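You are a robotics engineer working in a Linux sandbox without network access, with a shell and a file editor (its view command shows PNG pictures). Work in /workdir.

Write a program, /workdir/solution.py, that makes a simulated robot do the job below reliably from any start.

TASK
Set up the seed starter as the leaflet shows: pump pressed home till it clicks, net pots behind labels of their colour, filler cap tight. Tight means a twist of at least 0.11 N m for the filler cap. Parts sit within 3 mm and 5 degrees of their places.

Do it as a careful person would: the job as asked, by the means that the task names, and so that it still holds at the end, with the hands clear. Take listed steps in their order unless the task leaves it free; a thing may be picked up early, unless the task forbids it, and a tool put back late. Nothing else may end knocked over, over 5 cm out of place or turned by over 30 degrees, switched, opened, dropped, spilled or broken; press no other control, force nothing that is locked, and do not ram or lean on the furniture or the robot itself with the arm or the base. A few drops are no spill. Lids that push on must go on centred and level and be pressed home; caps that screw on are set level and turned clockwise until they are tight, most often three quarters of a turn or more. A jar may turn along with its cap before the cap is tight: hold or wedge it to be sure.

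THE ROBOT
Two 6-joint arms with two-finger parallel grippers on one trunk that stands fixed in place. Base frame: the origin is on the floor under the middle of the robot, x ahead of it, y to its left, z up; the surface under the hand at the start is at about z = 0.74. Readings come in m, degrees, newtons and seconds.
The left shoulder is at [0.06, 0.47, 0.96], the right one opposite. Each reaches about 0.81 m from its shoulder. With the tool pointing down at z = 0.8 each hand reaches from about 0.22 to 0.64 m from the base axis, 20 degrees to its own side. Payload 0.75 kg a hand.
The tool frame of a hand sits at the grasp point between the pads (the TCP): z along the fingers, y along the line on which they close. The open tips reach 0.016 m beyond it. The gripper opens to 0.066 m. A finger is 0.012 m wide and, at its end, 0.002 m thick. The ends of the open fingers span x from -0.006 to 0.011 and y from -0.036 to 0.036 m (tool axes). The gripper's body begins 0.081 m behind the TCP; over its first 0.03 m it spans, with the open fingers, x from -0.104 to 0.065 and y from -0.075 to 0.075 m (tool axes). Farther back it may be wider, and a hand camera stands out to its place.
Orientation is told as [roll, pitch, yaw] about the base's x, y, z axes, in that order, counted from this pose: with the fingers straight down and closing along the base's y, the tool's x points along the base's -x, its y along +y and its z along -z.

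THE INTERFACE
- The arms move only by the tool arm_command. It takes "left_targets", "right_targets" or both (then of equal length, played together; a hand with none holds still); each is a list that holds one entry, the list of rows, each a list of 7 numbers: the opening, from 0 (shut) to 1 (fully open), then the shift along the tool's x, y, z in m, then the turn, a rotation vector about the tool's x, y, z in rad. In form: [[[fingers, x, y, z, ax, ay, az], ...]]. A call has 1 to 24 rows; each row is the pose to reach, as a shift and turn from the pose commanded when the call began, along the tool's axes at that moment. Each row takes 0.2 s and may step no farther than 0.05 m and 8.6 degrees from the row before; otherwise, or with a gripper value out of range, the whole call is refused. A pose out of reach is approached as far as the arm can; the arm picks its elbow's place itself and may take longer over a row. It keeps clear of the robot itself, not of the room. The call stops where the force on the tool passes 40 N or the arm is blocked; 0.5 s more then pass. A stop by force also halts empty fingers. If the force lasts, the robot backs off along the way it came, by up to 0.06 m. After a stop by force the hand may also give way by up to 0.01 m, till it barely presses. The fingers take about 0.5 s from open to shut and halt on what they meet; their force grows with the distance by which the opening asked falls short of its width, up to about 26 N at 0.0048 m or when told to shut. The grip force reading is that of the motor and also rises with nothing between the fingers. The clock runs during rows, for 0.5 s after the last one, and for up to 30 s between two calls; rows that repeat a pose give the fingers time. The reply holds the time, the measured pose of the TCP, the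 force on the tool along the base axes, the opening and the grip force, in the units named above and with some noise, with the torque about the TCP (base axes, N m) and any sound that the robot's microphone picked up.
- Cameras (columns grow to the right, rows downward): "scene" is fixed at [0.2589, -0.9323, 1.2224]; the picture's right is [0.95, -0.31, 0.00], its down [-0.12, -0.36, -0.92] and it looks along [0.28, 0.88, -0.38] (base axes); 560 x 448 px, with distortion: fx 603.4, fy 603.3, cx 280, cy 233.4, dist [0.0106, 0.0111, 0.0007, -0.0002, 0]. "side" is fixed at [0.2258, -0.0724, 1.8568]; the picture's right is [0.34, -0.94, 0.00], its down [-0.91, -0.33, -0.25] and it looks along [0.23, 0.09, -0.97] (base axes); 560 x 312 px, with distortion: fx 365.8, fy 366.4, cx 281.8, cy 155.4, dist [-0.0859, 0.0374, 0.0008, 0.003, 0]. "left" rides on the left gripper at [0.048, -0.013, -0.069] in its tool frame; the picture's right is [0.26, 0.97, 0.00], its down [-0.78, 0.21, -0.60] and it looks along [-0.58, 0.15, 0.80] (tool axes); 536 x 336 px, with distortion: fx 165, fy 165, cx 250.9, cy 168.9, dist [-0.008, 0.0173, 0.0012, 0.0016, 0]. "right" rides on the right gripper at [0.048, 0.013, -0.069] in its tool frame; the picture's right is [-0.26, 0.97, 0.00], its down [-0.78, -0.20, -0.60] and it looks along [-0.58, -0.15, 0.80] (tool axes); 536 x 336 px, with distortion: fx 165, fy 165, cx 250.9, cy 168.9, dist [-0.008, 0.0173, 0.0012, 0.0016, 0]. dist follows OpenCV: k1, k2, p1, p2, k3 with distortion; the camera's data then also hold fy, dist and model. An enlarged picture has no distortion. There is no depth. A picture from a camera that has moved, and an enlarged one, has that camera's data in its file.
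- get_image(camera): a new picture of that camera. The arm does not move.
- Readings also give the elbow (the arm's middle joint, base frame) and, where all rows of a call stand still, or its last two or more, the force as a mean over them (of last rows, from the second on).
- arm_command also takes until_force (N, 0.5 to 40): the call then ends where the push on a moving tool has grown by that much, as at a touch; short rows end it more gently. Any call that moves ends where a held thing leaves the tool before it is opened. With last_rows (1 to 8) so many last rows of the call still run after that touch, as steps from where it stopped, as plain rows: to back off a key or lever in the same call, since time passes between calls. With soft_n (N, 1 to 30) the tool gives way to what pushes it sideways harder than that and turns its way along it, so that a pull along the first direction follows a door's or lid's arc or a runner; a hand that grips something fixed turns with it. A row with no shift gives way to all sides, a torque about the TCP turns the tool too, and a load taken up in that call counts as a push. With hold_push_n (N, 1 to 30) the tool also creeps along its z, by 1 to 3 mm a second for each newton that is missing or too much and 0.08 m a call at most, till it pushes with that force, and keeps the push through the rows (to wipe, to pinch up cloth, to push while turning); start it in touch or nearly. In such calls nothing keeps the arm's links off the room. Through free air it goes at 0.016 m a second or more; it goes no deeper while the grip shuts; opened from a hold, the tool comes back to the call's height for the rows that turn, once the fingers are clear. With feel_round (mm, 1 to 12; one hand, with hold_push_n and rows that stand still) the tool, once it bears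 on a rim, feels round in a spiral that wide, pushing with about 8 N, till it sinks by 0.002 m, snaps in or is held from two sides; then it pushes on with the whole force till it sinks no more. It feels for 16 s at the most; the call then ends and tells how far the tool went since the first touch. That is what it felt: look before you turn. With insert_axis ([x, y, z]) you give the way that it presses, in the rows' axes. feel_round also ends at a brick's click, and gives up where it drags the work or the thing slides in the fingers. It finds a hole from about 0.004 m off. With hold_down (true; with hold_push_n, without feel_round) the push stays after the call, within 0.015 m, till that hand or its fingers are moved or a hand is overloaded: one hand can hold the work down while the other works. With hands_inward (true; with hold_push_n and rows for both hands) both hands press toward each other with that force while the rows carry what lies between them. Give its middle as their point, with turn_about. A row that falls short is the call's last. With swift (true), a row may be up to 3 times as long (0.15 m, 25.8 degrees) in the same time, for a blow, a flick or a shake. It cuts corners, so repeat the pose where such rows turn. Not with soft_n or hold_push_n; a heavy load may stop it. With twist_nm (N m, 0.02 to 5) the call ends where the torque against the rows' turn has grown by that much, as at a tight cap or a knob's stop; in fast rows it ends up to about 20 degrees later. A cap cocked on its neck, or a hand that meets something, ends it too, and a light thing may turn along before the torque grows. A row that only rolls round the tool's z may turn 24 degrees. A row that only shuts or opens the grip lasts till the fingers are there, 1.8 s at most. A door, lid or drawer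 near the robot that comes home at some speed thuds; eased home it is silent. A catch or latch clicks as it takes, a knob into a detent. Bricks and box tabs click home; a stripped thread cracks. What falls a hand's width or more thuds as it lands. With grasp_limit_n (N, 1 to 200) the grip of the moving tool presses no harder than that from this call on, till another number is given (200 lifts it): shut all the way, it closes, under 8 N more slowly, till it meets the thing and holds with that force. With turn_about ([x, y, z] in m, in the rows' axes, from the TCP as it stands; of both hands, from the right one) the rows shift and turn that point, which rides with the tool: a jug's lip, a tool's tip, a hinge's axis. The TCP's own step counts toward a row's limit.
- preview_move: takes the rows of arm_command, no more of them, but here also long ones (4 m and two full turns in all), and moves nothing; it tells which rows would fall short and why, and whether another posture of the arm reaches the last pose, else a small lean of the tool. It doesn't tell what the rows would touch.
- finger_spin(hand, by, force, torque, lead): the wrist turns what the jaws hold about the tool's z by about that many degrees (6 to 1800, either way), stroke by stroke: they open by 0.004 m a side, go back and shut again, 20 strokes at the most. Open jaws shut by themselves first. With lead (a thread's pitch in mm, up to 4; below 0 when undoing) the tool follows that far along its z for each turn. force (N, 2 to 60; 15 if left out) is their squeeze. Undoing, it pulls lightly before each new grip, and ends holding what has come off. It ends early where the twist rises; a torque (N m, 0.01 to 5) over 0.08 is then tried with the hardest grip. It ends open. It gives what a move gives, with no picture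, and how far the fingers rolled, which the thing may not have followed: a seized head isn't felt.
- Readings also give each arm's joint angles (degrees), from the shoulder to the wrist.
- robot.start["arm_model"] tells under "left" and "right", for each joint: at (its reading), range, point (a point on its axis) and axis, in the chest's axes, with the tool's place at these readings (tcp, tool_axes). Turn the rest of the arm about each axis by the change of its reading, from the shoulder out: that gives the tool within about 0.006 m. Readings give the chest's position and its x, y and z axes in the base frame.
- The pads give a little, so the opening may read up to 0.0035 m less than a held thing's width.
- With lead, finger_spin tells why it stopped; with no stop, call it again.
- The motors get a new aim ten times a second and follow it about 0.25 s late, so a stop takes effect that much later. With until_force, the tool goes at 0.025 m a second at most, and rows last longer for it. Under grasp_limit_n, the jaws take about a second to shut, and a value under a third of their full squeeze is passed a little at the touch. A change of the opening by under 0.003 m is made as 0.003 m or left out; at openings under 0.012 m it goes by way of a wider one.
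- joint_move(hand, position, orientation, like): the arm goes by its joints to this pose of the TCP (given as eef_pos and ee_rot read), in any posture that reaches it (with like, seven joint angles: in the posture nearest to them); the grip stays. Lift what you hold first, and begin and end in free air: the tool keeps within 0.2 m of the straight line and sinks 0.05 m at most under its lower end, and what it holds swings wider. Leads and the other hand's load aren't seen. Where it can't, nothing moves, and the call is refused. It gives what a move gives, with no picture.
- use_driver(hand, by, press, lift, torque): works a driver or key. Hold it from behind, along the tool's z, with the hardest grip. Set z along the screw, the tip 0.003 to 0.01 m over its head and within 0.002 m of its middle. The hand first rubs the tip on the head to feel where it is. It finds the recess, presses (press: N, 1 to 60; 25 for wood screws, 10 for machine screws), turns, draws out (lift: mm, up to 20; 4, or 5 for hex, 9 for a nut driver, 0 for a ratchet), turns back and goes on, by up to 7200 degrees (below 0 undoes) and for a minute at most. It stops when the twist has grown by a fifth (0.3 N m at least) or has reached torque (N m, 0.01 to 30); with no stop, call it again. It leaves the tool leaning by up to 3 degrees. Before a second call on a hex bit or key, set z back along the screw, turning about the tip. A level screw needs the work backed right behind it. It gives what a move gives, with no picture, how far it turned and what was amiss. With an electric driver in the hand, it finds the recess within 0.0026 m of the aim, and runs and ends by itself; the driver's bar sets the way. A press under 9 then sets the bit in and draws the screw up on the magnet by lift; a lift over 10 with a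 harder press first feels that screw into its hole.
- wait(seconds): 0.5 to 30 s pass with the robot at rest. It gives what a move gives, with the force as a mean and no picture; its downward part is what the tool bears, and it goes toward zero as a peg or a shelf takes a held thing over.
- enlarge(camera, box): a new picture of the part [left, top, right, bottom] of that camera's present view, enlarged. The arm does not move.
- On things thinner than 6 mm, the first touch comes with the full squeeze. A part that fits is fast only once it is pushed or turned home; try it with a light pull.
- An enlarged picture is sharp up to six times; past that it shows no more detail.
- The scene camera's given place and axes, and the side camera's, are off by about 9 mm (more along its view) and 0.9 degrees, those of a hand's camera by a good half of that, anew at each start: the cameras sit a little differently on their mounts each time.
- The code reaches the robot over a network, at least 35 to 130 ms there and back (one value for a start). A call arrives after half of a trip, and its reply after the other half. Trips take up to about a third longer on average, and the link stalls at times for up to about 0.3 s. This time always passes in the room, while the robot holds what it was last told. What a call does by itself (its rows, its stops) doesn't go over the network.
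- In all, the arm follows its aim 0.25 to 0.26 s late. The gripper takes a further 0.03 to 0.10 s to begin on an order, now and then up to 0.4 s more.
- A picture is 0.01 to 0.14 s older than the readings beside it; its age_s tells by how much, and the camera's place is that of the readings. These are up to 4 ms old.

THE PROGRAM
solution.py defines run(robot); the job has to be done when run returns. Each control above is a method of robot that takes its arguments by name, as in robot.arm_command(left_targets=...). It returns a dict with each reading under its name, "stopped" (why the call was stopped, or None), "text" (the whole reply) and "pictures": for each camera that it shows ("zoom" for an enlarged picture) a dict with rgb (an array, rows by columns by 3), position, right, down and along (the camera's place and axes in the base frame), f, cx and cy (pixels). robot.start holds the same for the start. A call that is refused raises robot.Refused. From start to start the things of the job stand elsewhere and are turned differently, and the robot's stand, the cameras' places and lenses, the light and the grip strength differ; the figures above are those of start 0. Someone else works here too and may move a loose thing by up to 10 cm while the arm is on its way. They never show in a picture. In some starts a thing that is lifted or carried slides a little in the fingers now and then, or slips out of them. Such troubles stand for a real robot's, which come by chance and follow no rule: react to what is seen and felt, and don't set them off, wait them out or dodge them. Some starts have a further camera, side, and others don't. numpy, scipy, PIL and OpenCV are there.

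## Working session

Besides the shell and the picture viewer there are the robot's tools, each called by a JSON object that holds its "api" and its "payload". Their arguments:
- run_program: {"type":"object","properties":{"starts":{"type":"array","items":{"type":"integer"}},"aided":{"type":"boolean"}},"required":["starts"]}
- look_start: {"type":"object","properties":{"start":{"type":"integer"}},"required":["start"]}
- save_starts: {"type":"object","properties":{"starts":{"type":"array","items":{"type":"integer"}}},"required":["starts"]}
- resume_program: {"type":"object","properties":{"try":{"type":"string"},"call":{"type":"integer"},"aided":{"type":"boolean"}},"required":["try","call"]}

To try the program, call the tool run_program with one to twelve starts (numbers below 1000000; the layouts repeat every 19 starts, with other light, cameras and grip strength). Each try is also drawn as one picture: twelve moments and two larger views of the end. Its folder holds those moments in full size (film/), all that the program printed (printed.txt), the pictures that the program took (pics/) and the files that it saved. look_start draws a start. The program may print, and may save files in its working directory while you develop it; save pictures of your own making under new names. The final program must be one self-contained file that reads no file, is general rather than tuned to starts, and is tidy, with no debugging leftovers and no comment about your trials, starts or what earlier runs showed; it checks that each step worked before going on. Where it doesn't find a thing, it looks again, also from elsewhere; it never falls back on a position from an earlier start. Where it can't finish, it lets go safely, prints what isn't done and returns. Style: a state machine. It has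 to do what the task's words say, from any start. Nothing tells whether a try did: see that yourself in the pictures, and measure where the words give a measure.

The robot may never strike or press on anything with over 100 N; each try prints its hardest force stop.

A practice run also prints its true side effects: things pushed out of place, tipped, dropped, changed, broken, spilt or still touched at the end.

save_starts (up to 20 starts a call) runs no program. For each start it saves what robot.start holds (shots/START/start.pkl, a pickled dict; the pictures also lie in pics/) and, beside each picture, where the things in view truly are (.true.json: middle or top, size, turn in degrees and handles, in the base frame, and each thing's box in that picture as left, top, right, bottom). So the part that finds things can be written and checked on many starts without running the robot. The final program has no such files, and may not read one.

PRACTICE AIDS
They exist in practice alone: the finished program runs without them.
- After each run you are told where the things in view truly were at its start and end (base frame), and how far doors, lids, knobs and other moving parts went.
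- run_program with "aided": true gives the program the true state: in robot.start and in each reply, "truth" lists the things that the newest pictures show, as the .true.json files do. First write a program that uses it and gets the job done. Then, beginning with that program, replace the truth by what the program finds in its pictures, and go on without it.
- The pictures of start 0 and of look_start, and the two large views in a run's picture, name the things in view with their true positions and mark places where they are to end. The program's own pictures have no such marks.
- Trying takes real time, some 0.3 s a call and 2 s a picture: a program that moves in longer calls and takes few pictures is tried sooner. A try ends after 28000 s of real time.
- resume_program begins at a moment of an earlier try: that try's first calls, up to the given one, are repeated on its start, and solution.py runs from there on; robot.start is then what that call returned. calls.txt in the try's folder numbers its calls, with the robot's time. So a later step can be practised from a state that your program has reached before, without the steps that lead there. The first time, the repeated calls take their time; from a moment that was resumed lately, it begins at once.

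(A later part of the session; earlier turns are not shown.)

View /workdir/tmp/m_scene.png

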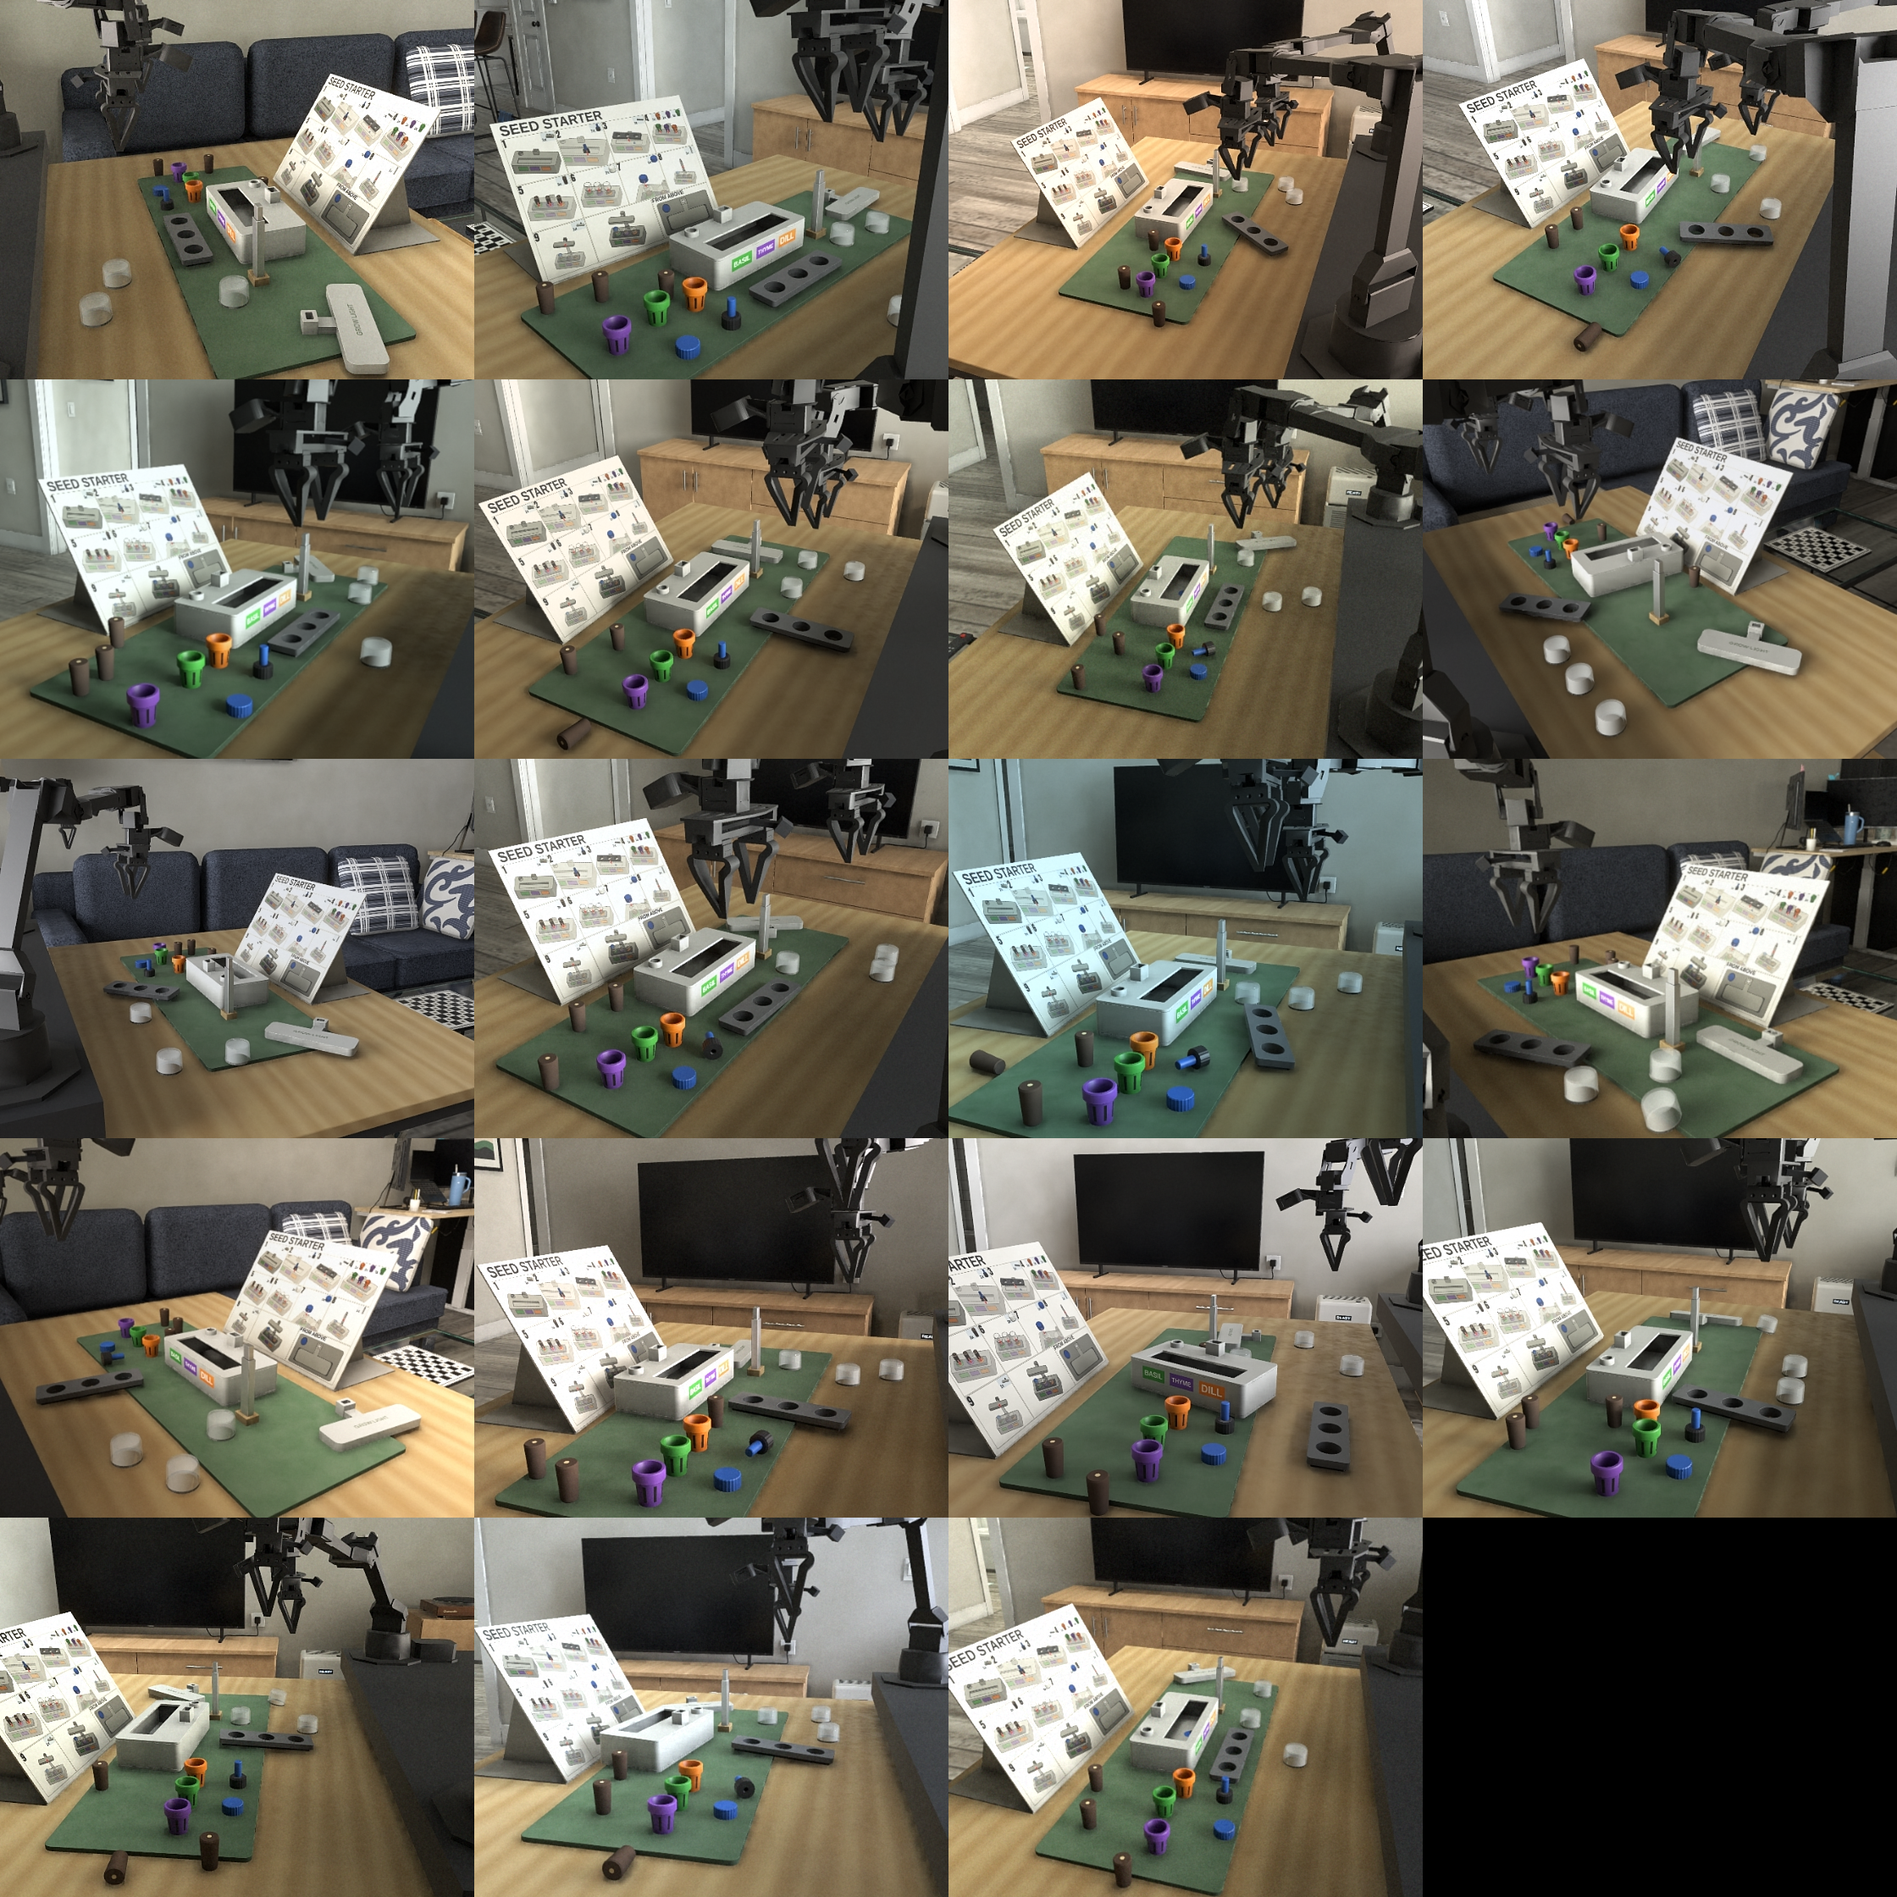

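View /workdir/tmp/m_side.png

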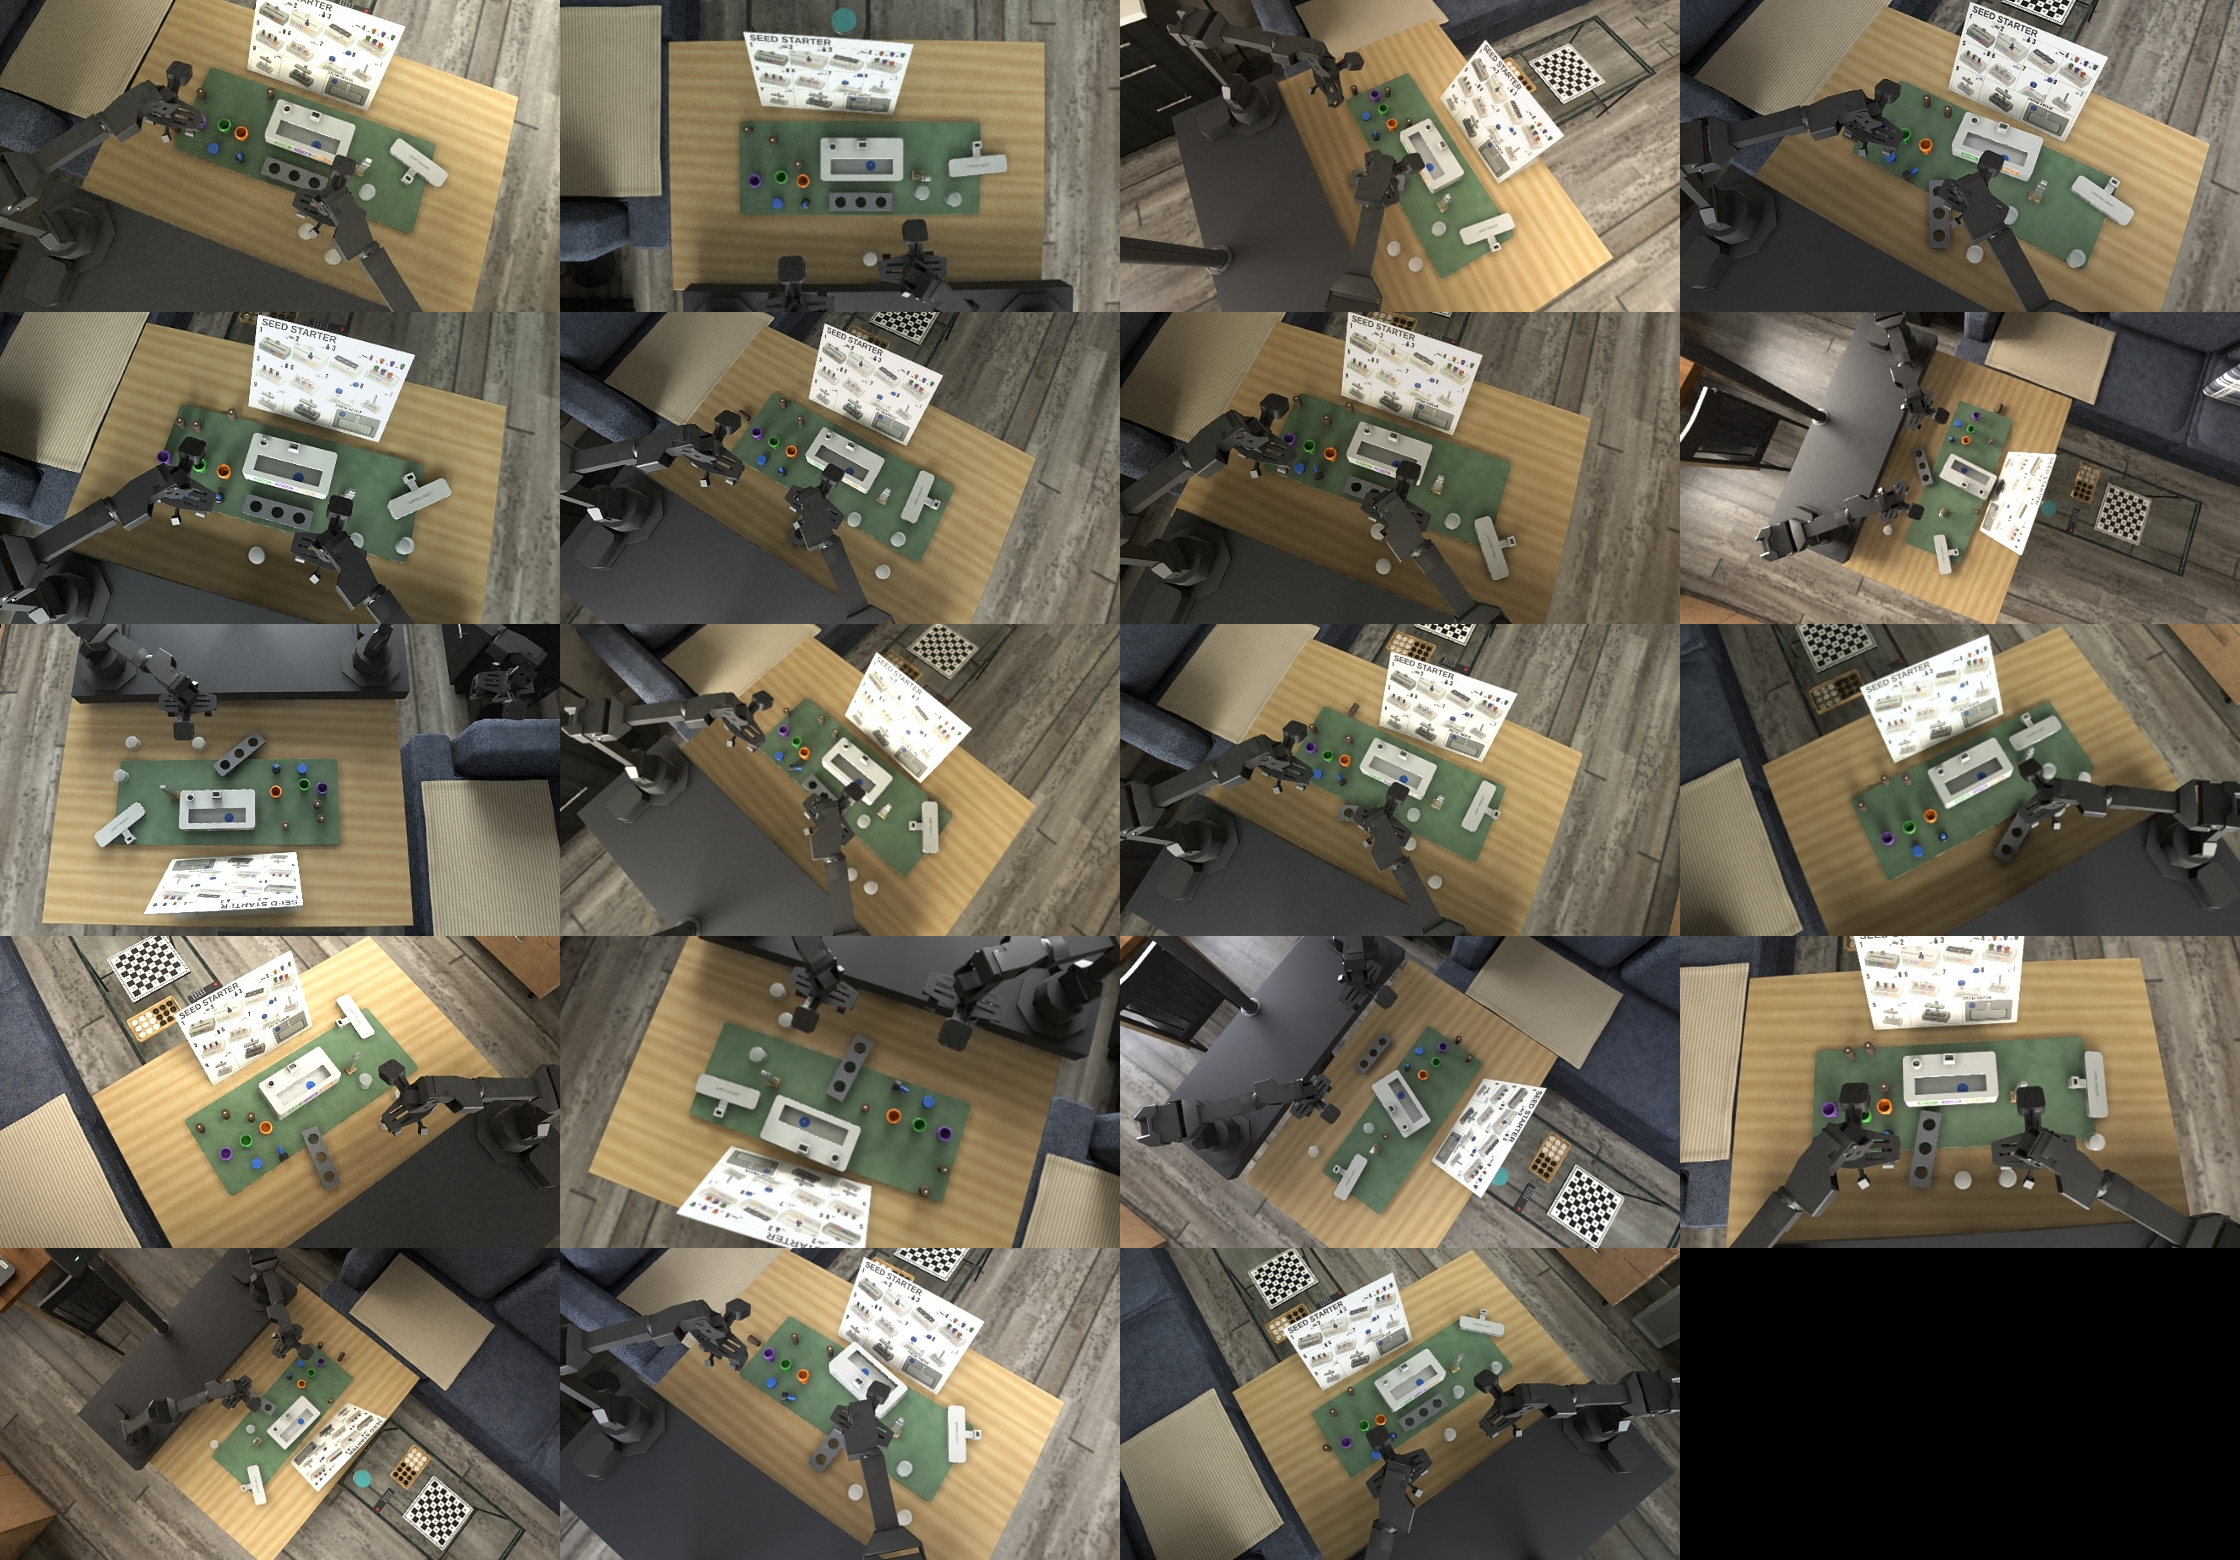

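```bash
cd /workdir; cat > tmp/tr.py <<'E'
import json,glob,sys
def truth(i):
    out=[]
    for f in glob.glob(f'/workdir/shots/{i}/pics/*.true.json'):
        for t in json.load(open(f))['things']:
            if not any(o['name']==t['name'] and o['centre']==t['centre'] for o in out): out.append(t)
    return sorted(out,key=lambda t:t['name'])
if __name__=='__main__':
    names=sorted({t['name'] for t in truth(0)})
    for n in names:
        print('==',n)
        for i in range(19):
            print(i,' | '.join('%d,%d,%d y%d%s'%(*[round(1000*c) for c in t['centre']],t['yaw'],(' t%d'%t['tilt'] if t['tilt'] else '')) for t in truth(i) if t['name']==n),end=' ;; ')
        print()
E
python3 tmp/tr.py
cat > solution.py <<'E'
import cv2, numpy as np
def run(robot):
    def z(cam,box,name):
        r=robot.enlarge(camera=cam,box=box)
        p=r['pictures']['zoom']
        print(name,p['rgb'].shape,{k:v for k,v in p.items() if k!='rgb'}, [k for k in r])
        cv2.imwrite(name+'.png',p['rgb'][:,:,::-1])
    z('scene',[10,105,290,340],'all')
    z('scene',[15,110,160,220],'a')
    z('scene',[140,105,285,215],'b')
    z('scene',[25,200,170,340],'c')
    z('scene',[150,170,295,300],'d')
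    z('scene',[220,230,420,350],'e')
    z('side',[250,125,350,220],'f')
E
```

```text
== filler cap
0 435,225,756 y-90 ;; 1 435,319,756 y-90 ;; 2 440,282,756 y173 ;; 3 435,225,756 y-90 ;; 4 412,294,756 y-108 ;; 5 435,225,756 y-90 ;; 6 435,325,756 y-90 ;; 7 435,225,756 y-90 ;; 8 435,225,756 y-90 ;; 9 425,234,756 y-17 ;; 10 435,275,756 y-90 ;; 11 435,225,756 y-90 ;; 12 435,225,756 y-90 ;; 13 435,225,756 y-90 ;; 14 485,275,756 y-90 ;; 15 435,325,756 y-90 ;; 16 435,325,756 y-90 ;; 17 435,225,756 y-90 ;; 18 417,225,756 y162 ;; 
== green net pot
0 510,215,770 y-90 ;; 1 522,302,770 y-153 ;; 2 510,265,770 y-90 ;; 3 510,215,770 y-90 ;; 4 507,267,770 y-90 ;; 5 510,215,770 y-90 ;; 6 510,315,770 y-90 ;; 7 510,215,770 y-90 ;; 8 498,229,770 y122 ;; 9 510,215,770 y-90 ;; 10 510,265,770 y-90 ;; 11 510,215,770 y-90 ;; 12 510,215,770 y-90 ;; 13 510,215,770 y-90 ;; 14 574,268,770 y57 ;; 15 491,296,770 y84 ;; 16 510,315,770 y-90 ;; 17 510,215,770 y-90 ;; 18 527,203,770 y-72 ;; 
== green potting mat
0 545,-40,751 y-90 ;; 1 544,53,751 y-90 ;; 2 545,10,751 y-90 ;; 3 545,-40,751 y-90 ;; 4 541,12,751 y-90 ;; 5 545,-40,751 y-90 ;; 6 545,60,751 y-90 ;; 7 545,-40,751 y-90 ;; 8 545,-40,751 y-90 ;; 9 545,-40,751 y-90 ;; 10 545,10,751 y-90 ;; 11 545,-40,751 y-90 ;; 12 545,-40,751 y-90 ;; 13 545,-40,751 y-90 ;; 14 595,10,751 y-90 ;; 15 545,60,751 y-90 ;; 16 545,60,751 y-90 ;; 17 545,-40,751 y-90 ;; 18 545,-40,751 y-90 ;; 
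== grow deck
0 440,-40,756 y-90 ;; 1 439,54,756 y-90 ;; 2 362,23,754 y-35 t4 ;; 3 350,7,754 y-151 t3 ;; 4 436,13,756 y-90 ;; 5 344,-30,754 y-177 t3 ;; 6 440,60,756 y-90 ;; 7 346,-41,753 y-52 t4 ;; 8 378,4,755 y-49 t5 ;; 9 423,-12,756 y-94 ;; 10 381,41,755 y111 t7 ;; 11 340,-78,753 y119 t4 ;; 12 336,46,753 y167 t3 ;; 13 413,-22,756 y171 ;; 14 326,154,748 y-93 ;; 15 396,137,756 y168 ;; 16 394,36,756 y7 t5 ;; 17 379,-77,755 y-4 t4 ;; 18 447,-12,756 y-90 ;; 
== lamp hood
0 589,-380,759 y72 ;; 1 577,-321,759 y-85 ;; 2 615,-337,759 y170 ;; 3 631,-406,759 y-100 ;; 4 601,-362,759 y-52 ;; 5 597,-350,759 y-177 ;; 6 418,-357,757 y-144 t5 ;; 7 617,-398,759 y-59 ;; 8 647,-389,759 y-50 ;; 9 587,-365,759 y38 ;; 10 582,-335,759 y177 ;; 11 629,-312,759 y-90 ;; 12 685,-338,759 y-6 ;; 13 621,-336,759 y-88 ;; 14 534,-325,759 y96 ;; 15 549,-321,761 y-3 t10 ;; 16 647,-302,759 y144 ;; 17 646,-412,759 y-151 ;; 18 630,-447,758 y-134 t5 ;; 
== lamp post
0 525,-220,819 y-90 ;; 1 523,-126,819 y-90 ;; 2 525,-170,819 y-90 ;; 3 525,-220,819 y-90 ;; 4 520,-168,819 y-90 ;; 5 525,-220,819 y-90 ;; 6 525,-120,819 y-90 ;; 7 525,-220,819 y-90 ;; 8 525,-220,819 y-90 ;; 9 525,-220,819 y-90 ;; 10 525,-170,819 y-90 ;; 11 525,-220,819 y-90 ;; 12 525,-220,819 y-90 ;; 13 525,-220,819 y-90 ;; 14 575,-170,819 y-90 ;; 15 525,-120,819 y-90 ;; 16 525,-120,819 y-90 ;; 17 525,-220,819 y-90 ;; 18 525,-220,819 y-90 ;; 
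== orange net pot
0 504,156,770 y-5 ;; 1 509,234,770 y-90 ;; 2 510,190,770 y-90 ;; 3 510,140,770 y-90 ;; 4 507,192,770 y-90 ;; 5 510,140,770 y-90 ;; 6 510,240,770 y-90 ;; 7 506,152,770 y-60 ;; 8 522,134,770 y144 ;; 9 497,160,770 y-81 ;; 10 521,199,770 y145 ;; 11 510,140,770 y-90 ;; 12 510,140,770 y-90 ;; 13 510,140,770 y-90 ;; 14 560,190,770 y-90 ;; 15 510,240,770 y-90 ;; 16 510,240,770 y-90 ;; 17 510,140,770 y-90 ;; 18 510,140,770 y-90 ;; 
== peat cone
0 660,120,772 y-111 | 456,362,764 y35 | 585,327,772 y133 ;; 1 561,248,772 y-89 | 635,326,772 y-122 | 668,406,772 y-166 ;; 2 570,169,772 y-163 | 448,412,764 y157 | 563,334,772 y1 ;; 3 647,139,772 y-17 | 440,378,752 y0 t87 | 650,217,772 y-36 ;; 4 686,224,772 y92 | 622,368,772 y-170 | 623,317,772 y21 ;; 5 631,180,772 y85 | 661,277,772 y174 | 551,388,752 y173 t87 ;; 6 688,247,772 y-161 | 619,301,772 y80 | 650,428,772 y87 ;; 7 673,-157,772 y52 | 624,196,772 y156 | 607,381,752 y-5 t87 ;; 8 635,166,772 y-164 | 612,285,772 y101 | 564,273,772 y-23 ;; 9 642,128,772 y7 | 651,213,772 y-103 | 578,342,772 y-60 ;; 10 601,227,772 y-178 | 581,374,772 y-14 | 728,281,752 y79 t87 ;; 11 655,152,772 y134 | 689,215,772 y-97 | 644,319,772 y-149 ;; 12 568,159,772 y-14 | 623,223,772 y54 | 630,315,772 y140 ;; 13 512,57,772 y-126 | 677,285,772 y-119 | 604,318,772 y68 ;; 14 579,-105,772 y11 | 596,412,764 y-149 | 679,366,772 y141 ;; 15 563,240,772 y-67 | 672,340,772 y-97 | 683,284,772 y-85 ;; 16 672,271,772 y-152 | 570,490,752 y11 t87 | 451,464,764 y-43 ;; 17 642,121,772 y-9 | 532,387,752 y-3 t87 | 613,256,772 y-89 ;; 18 670,172,772 y-46 | 635,271,772 y-119 | 536,362,764 y128 ;; 
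== purple net pot
0 498,295,770 y-123 ;; 1 510,384,770 y-90 ;; 2 510,340,770 y-90 ;; 3 510,290,770 y-90 ;; 4 502,378,770 y-127 ;; 5 510,290,770 y-90 ;; 6 510,390,770 y-90 ;; 7 510,290,770 y-90 ;; 8 510,290,770 y-90 ;; 9 510,290,770 y-90 ;; 10 510,340,770 y-90 ;; 11 510,290,770 y-90 ;; 12 510,290,770 y-90 ;; 13 510,290,770 y-90 ;; 14 560,340,770 y-90 ;; 15 510,390,770 y-90 ;; 16 510,390,770 y-90 ;; 17 510,290,770 y-90 ;; 18 510,290,770 y-90 ;; 
== seed starter tank
0 577,-40,791 y-90 ;; 1 576,53,791 y-90 ;; 2 577,10,791 y-90 ;; 3 609,-52,791 y-84 ;; 4 573,12,791 y-90 ;; 5 577,-40,791 y-90 ;; 6 577,60,791 y-90 ;; 7 579,-13,791 y174 ;; 8 583,-59,791 y91 ;; 9 577,-40,791 y-90 ;; 10 577,10,791 y-90 ;; 11 577,-40,791 y-90 ;; 12 577,-40,791 y-90 ;; 13 629,-63,791 y-93 ;; 14 554,39,791 y158 ;; 15 577,60,791 y-90 ;; 16 602,67,791 y85 ;; 17 622,-47,791 y79 ;; 18 577,-40,791 y-90 ;; 
== sprouting dome
0 255,-226,759 y-157 | 297,-129,759 y-33 | 468,-262,767 y-84 ;; 1 257,25,759 y-117 | 469,-139,767 y-63 | 447,-242,767 y-171 ;; 2 304,-219,759 y50 | 470,-233,767 y-173 | 344,-297,759 y79 ;; 3 294,-137,759 y100 | 438,-176,767 y-138 | 412,-393,767 y-96 ;; 4 304,37,759 y78 | 411,-219,767 y-92 | 435,-358,767 y-100 ;; 5 413,-170,767 y-41 | 311,-334,759 y89 | 428,-330,767 y37 ;; 6 332,8,759 y4 | 440,-200,767 y-90 | 240,-45,759 y87 ;; 7 304,-194,759 y62 | 303,-291,759 y-36 | 302,-398,759 y-4 ;; 8 459,-415,767 y-58 | 340,-142,759 y-180 | 332,-387,759 y-6 ;; 9 278,-273,759 y-117 | 451,-186,767 y144 | 291,-356,759 y12 ;; 10 355,-142,759 y168 | 452,-111,767 y-170 | 277,-274,759 y122 ;; 11 464,-276,767 y-172 | 343,-234,759 y167 | 386,-361,765 y87 t17 ;; 12 310,-202,759 y-53 | 354,-301,759 y39 | 463,-232,767 y-120 ;; 13 341,-248,759 y-97 | 468,-289,767 y157 | 261,-306,759 y-126 ;; 14 504,-118,767 y22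 | 373,-329,759 y-77 | 272,-156,759 y-129 ;; 15 307,42,759 y-22 | 306,-76,759 y34 | 385,-320,764 y7 t13 ;; 16 461,-95,767 y73 | 376,-269,763 y-128 t12 | 301,-74,759 y18 ;; 17 437,-307,767 y-172 | 291,-220,759 y-41 | 311,-382,759 y-17 ;; 18 437,-170,767 y8 | 433,-356,767 y-160 | 322,-45,759 y147 ;; 
== water pump
0 435,135,771 y-90 ;; 1 434,229,771 y-90 ;; 2 435,185,771 y-90 ;; 3 418,141,763 y-5 t90 ;; 4 432,188,771 y-90 ;; 5 435,135,771 y-90 ;; 6 443,262,763 y131 t90 ;; 7 435,135,771 y-90 ;; 8 435,135,771 y-90 ;; 9 433,148,763 y-49 t90 ;; 10 455,187,763 y68 t90 ;; 11 435,135,771 y-90 ;; 12 418,141,763 y6 t90 ;; 13 422,137,763 y79 t90 ;; 14 485,185,771 y-90 ;; 15 435,235,771 y-90 ;; 16 435,235,771 y-90 ;; 17 425,139,763 y-57 t90 ;; 18 435,135,771 y-90 ;; 
```

{"api": "run_program", "payload": {"starts": [1], "aided": true}}

```text
start 1: the program ran to its end; ended at 1 s after 7 calls; force stops 0; side effects: none; picture: runs/002_start1/film.png
truly, at the start (base frame, m): seed starter tank middle [0.576, 0.053, 0.791], turned -90.0 degrees; grow deck middle [0.439, 0.054, 0.756], turned -90.0 degrees; green net pot middle [0.522, 0.302, 0.77], turned -153.0 degrees; peat cone middle [0.561, 0.248, 0.772], turned -89.0 degrees; sprouting dome middle [0.257, 0.025, 0.759], turned -117.0 degrees; purple net pot middle [0.51, 0.384, 0.77], turned -90.0 degrees; peat cone middle [0.635, 0.326, 0.772], turned -122.0 degrees; sprouting dome middle [0.469, -0.139, 0.767], turned -63.0 degrees; orange net pot middle [0.509, 0.234, 0.77], turned -90.0 degrees; peat cone middle [0.668, 0.406, 0.772], turned -166.0 degrees; sprouting dome middle [0.447, -0.242, 0.767], turned -171.0 degrees; lamp post middle [0.523, -0.126, 0.819], turned -90.0 degrees;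 lamp hood middle [0.577, -0.321, 0.759], turned -85.0 degrees; water pump middle [0.434, 0.229, 0.771], turned -90.0 degrees; filler cap middle [0.435, 0.319, 0.756], turned -90.0 degrees; green potting mat middle [0.544, 0.053, 0.751], turned -90.0 degrees
truly, at the end (base frame, m): seed starter tank middle [0.576, 0.053, 0.791], turned -90.0 degrees; grow deck middle [0.439, 0.054, 0.756], turned -90.0 degrees; green net pot middle [0.522, 0.302, 0.77], turned -153.0 degrees; peat cone middle [0.561, 0.248, 0.772], turned -89.0 degrees; sprouting dome middle [0.257, 0.025, 0.759], turned -117.0 degrees; purple net pot middle [0.51, 0.384, 0.77], turned -90.0 degrees; peat cone middle [0.635, 0.326, 0.772], turned -122.0 degrees; sprouting dome middle [0.469, -0.139, 0.767], turned -63.0 degrees; orange net pot middle [0.509, 0.234, 0.77], turned -90.0 degrees; peat cone middle [0.668, 0.406, 0.772], turned -166.0 degrees; sprouting dome middle [0.447, -0.242, 0.767], turned -171.0 degrees; lamp post middle [0.523, -0.126, 0.819], turned -90.0 degrees; lamp hood middle [0.577, -0.321, 0.759], turned -85.0 degrees; water pump middle [0.434, 0.229, 0.771], turned -90.0 degrees; filler cap middle [0.435, 0.319, 0.756], turned -90.0 degrees; green potting mat middle [0.544, 0.053, 0.751], turned -90.0 degrees
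all (445, 560, 3) {'position': array([-0.0195,  0.7275,  1.2126]), 'right': array([-0.7063, -0.7079,  0.    ]), 'down': array([-0.2592,  0.2586, -0.9306]), 'along': array([ 0.6587, -0.6573, -0.3661]), 'f': 1174.2, 'cx': 525.7, 'cy': 243.4, 'age_s': 0.025} ['stopped', 'text', '1.90 times; it has an f, cx and cy of its own', 'truth', 'pictures']
a (445, 560, 3) {'position': array([-0.0195,  0.7275,  1.2126]), 'right': array([-0.7063, -0.7079,  0.    ]), 'down': array([-0.2592,  0.2586, -0.9306]), 'along': array([ 0.6587, -0.6573, -0.3661]), 'f': 2401.4, 'cx': 1024.8, 'cy': 487.7, 'age_s': 0.048} ['stopped', 'text', '3.88 times; it has an f, cx and cy of its own', 'truth', 'pictures']
b (445, 560, 3) {'position': array([-0.0195,  0.7275,  1.2126]), 'right': array([-0.7063, -0.7079,  0.    ]), 'down': array([-0.2592,  0.2586, -0.9306]), 'along': array([ 0.6587, -0.6573, -0.3661]), 'f': 2393.0, 'cx': 540.5, 'cy': 506.4, 'age_s': 0.051} ['stopped', 'text', '3.86 times; it has an f, cx and cy of its own', 'truth', 'pictures']
c (445, 560, 3) {'position': array([-0.0195,  0.7275,  1.2126]), 'right': array([-0.7063, -0.7079,  0.    ]), 'down': array([-0.2592,  0.2586, -0.9306]), 'along': array([ 0.6587, -0.6573, -0.3661]), 'f': 1971.9, 'cx': 859.7, 'cy': 106.2, 'age_s': 0.021} ['stopped', 'text', '3.18 times; it has an f, cx and cy of its own', 'truth', 'pictures']
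d (445, 560, 3) {'position': array([-0.0195,  0.7275,  1.2126]), 'right': array([-0.7063, -0.7079,  0.    ]), 'down': array([-0.2592,  0.2586, -0.9306]), 'along': array([ 0.6587, -0.6573, -0.3661]), 'f': 2123.1, 'cx': 476.9, 'cy': 217.1, 'age_s': 0.034} ['stopped', 'text', '3.43 times; it has an f, cx and cy of its own', 'truth', 'pictures']
e (445, 560, 3) {'position': array([-0.0195,  0.7275,  1.2126]), 'right': array([-0.7063, -0.7079,  0.    ]), 'down': array([-0.2592,  0.2586, -0.9306]), 'along': array([ 0.6587, -0.6573, -0.3661]), 'f': 1735.4, 'cx': 167.9, 'cy': 64.2, 'age_s': 0.047} ['stopped', 'text', '2.80 times; it has an f, cx and cy of its own', 'truth', 'pictures']
f (312, 560, 3) {'position': array([0.6092, 0.1299, 1.8437]), 'right': array([ 0.    , -0.9999,  0.0123]), 'down': array([-9.997e-01,  3.000e-04,  2.560e-02]), 'along': array([-0.0256, -0.0123, -0.9996]), 'f': 1121.5, 'cx': 220.2, 'cy': 99.7, 'age_s': 0.029} ['stopped', 'text', '3.27 times; it has an f, cx and cy of its own', 'truth', 'pictures']
```

```bash
cd /workdir; ls -R runs | head -50; cd runs/002_start1; python3 -c "
import cv2,numpy as np,glob
f=lambda n:cv2.imread(glob.glob('**/'+n+'.png',recursive=True)[0])
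cv2.imwrite('/workdir/tmp/x.png',np.vstack([np.hstack([f('a'),f('b'),f('e')]),np.hstack([f('c'),f('d'),cv2.copyMakeBorder(f('f'),0,133,0,0,0)])]))"
```

```text
runs:
002_start1

runs/002_start1:
a.png
all.png
b.png
c.png
calls.txt
d.png
e.png
f.png
film
film.png
pics
printed.txt
solution.py

runs/002_start1/film:
00_0s.png
01_0s.png
02_0s.png
03_0s.png
04_0s.png
05_0s.png
06_1s.png
07_1s.png
08_1s.png
09_1s.png
10_1s.png
11_1s.png

runs/002_start1/pics:
000_left.json
000_left.png
000_right.json
000_right.png
000_scene.json
000_scene.png
000_side.json
000_side.png
001_zoom.json
001_zoom.png
002_zoom.json
002_zoom.png
003_zoom.json
003_zoom.png
004_zoom.json
004_zoom.png
005_zoom.json
```

View /workdir/tmp/x.png

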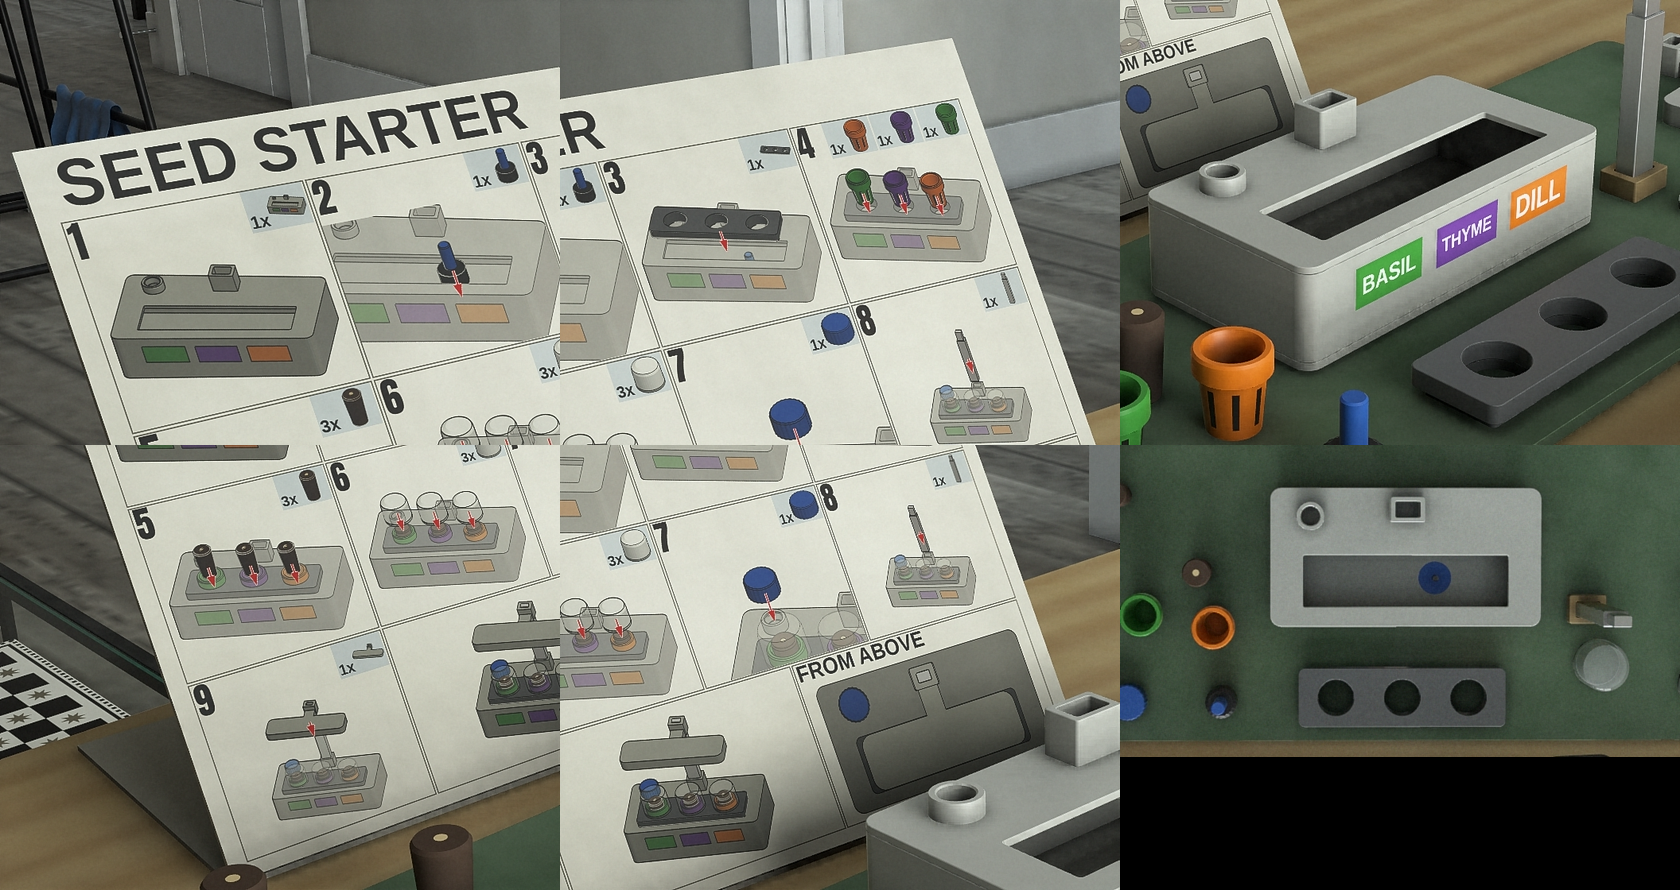

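```bash
cd /workdir
cat > solution.py <<'E'
import cv2, numpy as np, time
from scipy.spatial.transform import Rotation as Rot
R0=np.diag([-1.,1,-1])
def pose(r,h):
    return np.array(r[h+'_eef_pos']), Rot.from_euler('xyz',r[h+'_ee_rot'],degrees=True).as_matrix()@R0
def run(robot):
    t=time.time()
    def show(r,n):
        nonlocal t
        print('---',n,round(time.time()-t,2),list(r.get('pictures',{})),r['stopped']); print(r['text']); t=time.time()
    r=robot.arm_command(right_targets=[[[1,0,0,0.01*i,0,0,0] for i in range(1,6)]]); show(r,'cmd')
    print([k for k in r])
    r=robot.wait(seconds=0.5); show(r,'wait')
    r=robot.get_image(camera='right'); show(r,'img')
    r=robot.enlarge(camera='right',box=[200,100,300,200]); show(r,'enl')
    r=robot.preview_move(right_targets=[[[1,-0.4,0,0,0,0,0]]]); show(r,'prev')
    r=robot.joint_move(hand='right',position=[0.55,-0.05,0.93],orientation=[0,-35,40]); show(r,'jm')
    r=robot.wait(seconds=1); show(r,'wait')
    r=robot.arm_command(right_targets=[[[1,0,0,0,0,0,0]]]); show(r,'cmd')
    for i in range(8):
        r=robot.arm_command(right_targets=[[[1,0,0.001,0,0,0,0]]]); print(r['right_eef_pos'],r['right_ee_rot'],r['right_joint angles'],r['time'],round(time.time()-t,2))
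    for i in range(8):
        r=robot.arm_command(right_targets=[[[1,0,-0.001,0,0,0,0]]]); print(r['right_eef_pos'],r['right_ee_rot'],r['right_joint angles'],r['time'],round(time.time()-t,2))
    r=robot.get_image(camera='right'); show(r,'img')
    r=robot.get_image(camera='scene')
    r=robot.get_image(camera='side')
E
```

```text
(no output)
```

{"api": "run_program", "payload": {"starts": [1]}}

```text
start 1: the program ran to its end; ended at 20 s after 27 calls; force stops 0; side effects: none; picture: runs/003_start1/film.png
truly, at the start (base frame, m): seed starter tank middle [0.576, 0.053, 0.791], turned -90.0 degrees; grow deck middle [0.439, 0.054, 0.756], turned -90.0 degrees; green net pot middle [0.522, 0.302, 0.77], turned -153.0 degrees; peat cone middle [0.561, 0.248, 0.772], turned -89.0 degrees; sprouting dome middle [0.257, 0.025, 0.759], turned -117.0 degrees; purple net pot middle [0.51, 0.384, 0.77], turned -90.0 degrees; peat cone middle [0.635, 0.326, 0.772], turned -122.0 degrees; sprouting dome middle [0.469, -0.139, 0.767], turned -63.0 degrees; orange net pot middle [0.509, 0.234, 0.77], turned -90.0 degrees; peat cone middle [0.668, 0.406, 0.772], turned -166.0 degrees; sprouting dome middle [0.447, -0.242, 0.767], turned -171.0 degrees; lamp post middle [0.523, -0.126, 0.819], turned -90.0 degrees; lamp hood middle [0.577, -0.321, 0.759], turned -85.0 degrees; water pump middle [0.434, 0.229, 0.771], turned -90.0 degrees; filler cap middle [0.435, 0.319, 0.756], turned -90.0 degrees; green potting mat middle [0.544, 0.053, 0.751], turned -90.0 degrees
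truly, at the end (base frame, m): seed starter tank middle [0.576, 0.053, 0.791], turned -90.0 degrees; grow deck middle [0.439, 0.054, 0.756], turned -90.0 degrees; green net pot middle [0.522, 0.302, 0.77], turned -153.0 degrees; peat cone middle [0.561, 0.248, 0.772], turned -89.0 degrees; sprouting dome middle [0.257, 0.025, 0.759], turned -117.0 degrees; purple net pot middle [0.51, 0.384, 0.77], turned -90.0 degrees; peat cone middle [0.635, 0.326, 0.772], turned -122.0 degrees; sprouting dome middle [0.469, -0.139, 0.767], turned -63.0 degrees; orange net pot middle [0.509, 0.234, 0.77], turned -90.0 degrees; peat cone middle [0.668, 0.406, 0.772], turned -166.0 degrees; sprouting dome middle [0.447, -0.242, 0.767], turned -171.0 degrees; lamp post middle [0.523, -0.126, 0.819], turned -90.0 degrees; lamp hood middle [0.577, -0.321, 0.759], turned -85.0 degrees; water pump middle [0.434, 0.229, 0.771], turned -90.0 degrees; filler cap middle [0.435, 0.319, 0.756], turned -90.0 degrees; green potting mat middle [0.544, 0.053, 0.751], turned -90.0 degrees
0.9601]
chest axes: [[1.0, 0.0, 0.0], [0.0, 1.0, 0.0], [0.0, 0.0, 1.0]]
--- cmd 1.03 [] None
time: 6.8
left_eef_pos: [0.2906, 0.2027, 1.1028]
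left_ee_rot: [0.8, 0.8, -0.2]
left_contact_force: [-0.4, 1.1, -0.2]
left_mean force: [0.45, 0.4, -0.03]
left_ft_torque: [-0.04, -0.02, 0.0]
left_gripper_width: 0.066
left_gripper_force: 0.1
left_joint angles: [49.2, 0.1, 0.0, 81.7, 0.1, 99.4, 49.0]
left_elbow: [0.0989, 0.424, 1.26]
right_eef_pos: [0.5473, -0.0502, 0.9209]
right_ee_rot: [0.0, -33.9, 39.8]
right_contact_force: [0.0, -0.4, 0.5]
right_mean force: [0.16, 0.03, 1.11]
right_ft_torque: [0.04, 0.03, -0.01]
right_gripper_width: 0.066
right_gripper_force: 0.1
right_joint angles: [40.9, 40.1, 0.0, 62.3, -0.8, 43.7, 1.4]
right_elbow: [0.2412, -0.3141, 1.151]
right joints allow a turn about the tool's z of: [170.0, -170.0]
chest position: [0.0, 0.0, 0.9601]
chest axes: [[1.0, 0.0, 0.0], [0.0, 1.0, 0.0], [0.0, 0.0, 1.0]]
[0.5473, -0.0503, 0.92] [0.0, -33.9, 39.9] [40.9, 40.1, 0.0, 62.4, -0.8, 43.6, 1.4] 7.6 0.79
[0.5473, -0.0507, 0.9193] [-0.1, -33.8, 39.9] [40.9, 40.1, 0.0, 62.5, -0.9, 43.6, 1.4] 8.5 1.66
[0.5474, -0.0509, 0.9192] [-0.2, -33.8, 40.0] [40.9, 40.2, 0.0, 62.5, -1.0, 43.6, 1.4] 9.3 2.42
[0.5476, -0.0512, 0.919] [-0.3, -33.8, 40.1] [40.9, 40.2, 0.0, 62.5, -1.1, 43.6, 1.5] 10.0 3.21
[0.5475, -0.0511, 0.9189] [-0.3, -33.8, 40.0] [40.9, 40.2, 0.0, 62.5, -1.2, 43.6, 1.6] 10.8 4.0
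[0.5464, -0.05, 0.9186] [-0.3, -33.8, 40.1] [41.1, 40.2, 0.0, 62.5, -1.3, 43.6, 1.8] 11.6 4.79
[0.5457, -0.0492, 0.9185] [-0.3, -33.8, 40.0] [41.2, 40.2, 0.0, 62.6, -1.4, 43.6, 1.9] 12.3 5.83
[0.5455, -0.049, 0.9183] [-0.3, -33.7, 40.1] [41.2, 40.2, 0.0, 62.6, -1.4, 43.5, 2.0] 13.1 6.6
[0.5454, -0.049, 0.9181] [-0.3, -33.7, 40.1] [41.2, 40.2, 0.0, 62.6, -1.4, 43.5, 2.0] 13.9 7.37
[0.5453, -0.049, 0.918] [-0.3, -33.7, 40.1] [41.3, 40.2, 0.0, 62.6, -1.4, 43.5, 2.0] 14.7 8.16
[0.5449, -0.0491, 0.9178] [-0.3, -33.7, 40.1] [41.3, 40.2, 0.0, 62.6, -1.4, 43.5, 2.0] 15.7 9.18
[0.5447, -0.0488, 0.9177] [-0.2, -33.7, 40.0] [41.3, 40.2, 0.0, 62.6, -1.3, 43.6, 1.9] 16.4 9.98
[0.5447, -0.0488, 0.9175] [-0.2, -33.7, 40.0] [41.3, 40.2, 0.0, 62.6, -1.3, 43.5, 1.9] 17.2 10.74
[0.5446, -0.0487, 0.9174] [-0.2, -33.6, 40.1] [41.3, 40.2, 0.0, 62.6, -1.2, 43.6, 1.8] 18.0 11.9
[0.5446, -0.0487, 0.9173] [-0.2, -33.6, 40.2] [41.2, 40.3, 0.0, 62.6, -1.1, 43.6, 1.6] 18.8 12.86
[0.5453, -0.049, 0.9174] [-0.2, -33.6, 40.2] [41.2, 40.3, 0.0, 62.6, -1.0, 43.6, 1.5] 19.5 13.79
--- img 14.38 ['right'] None
taken
```

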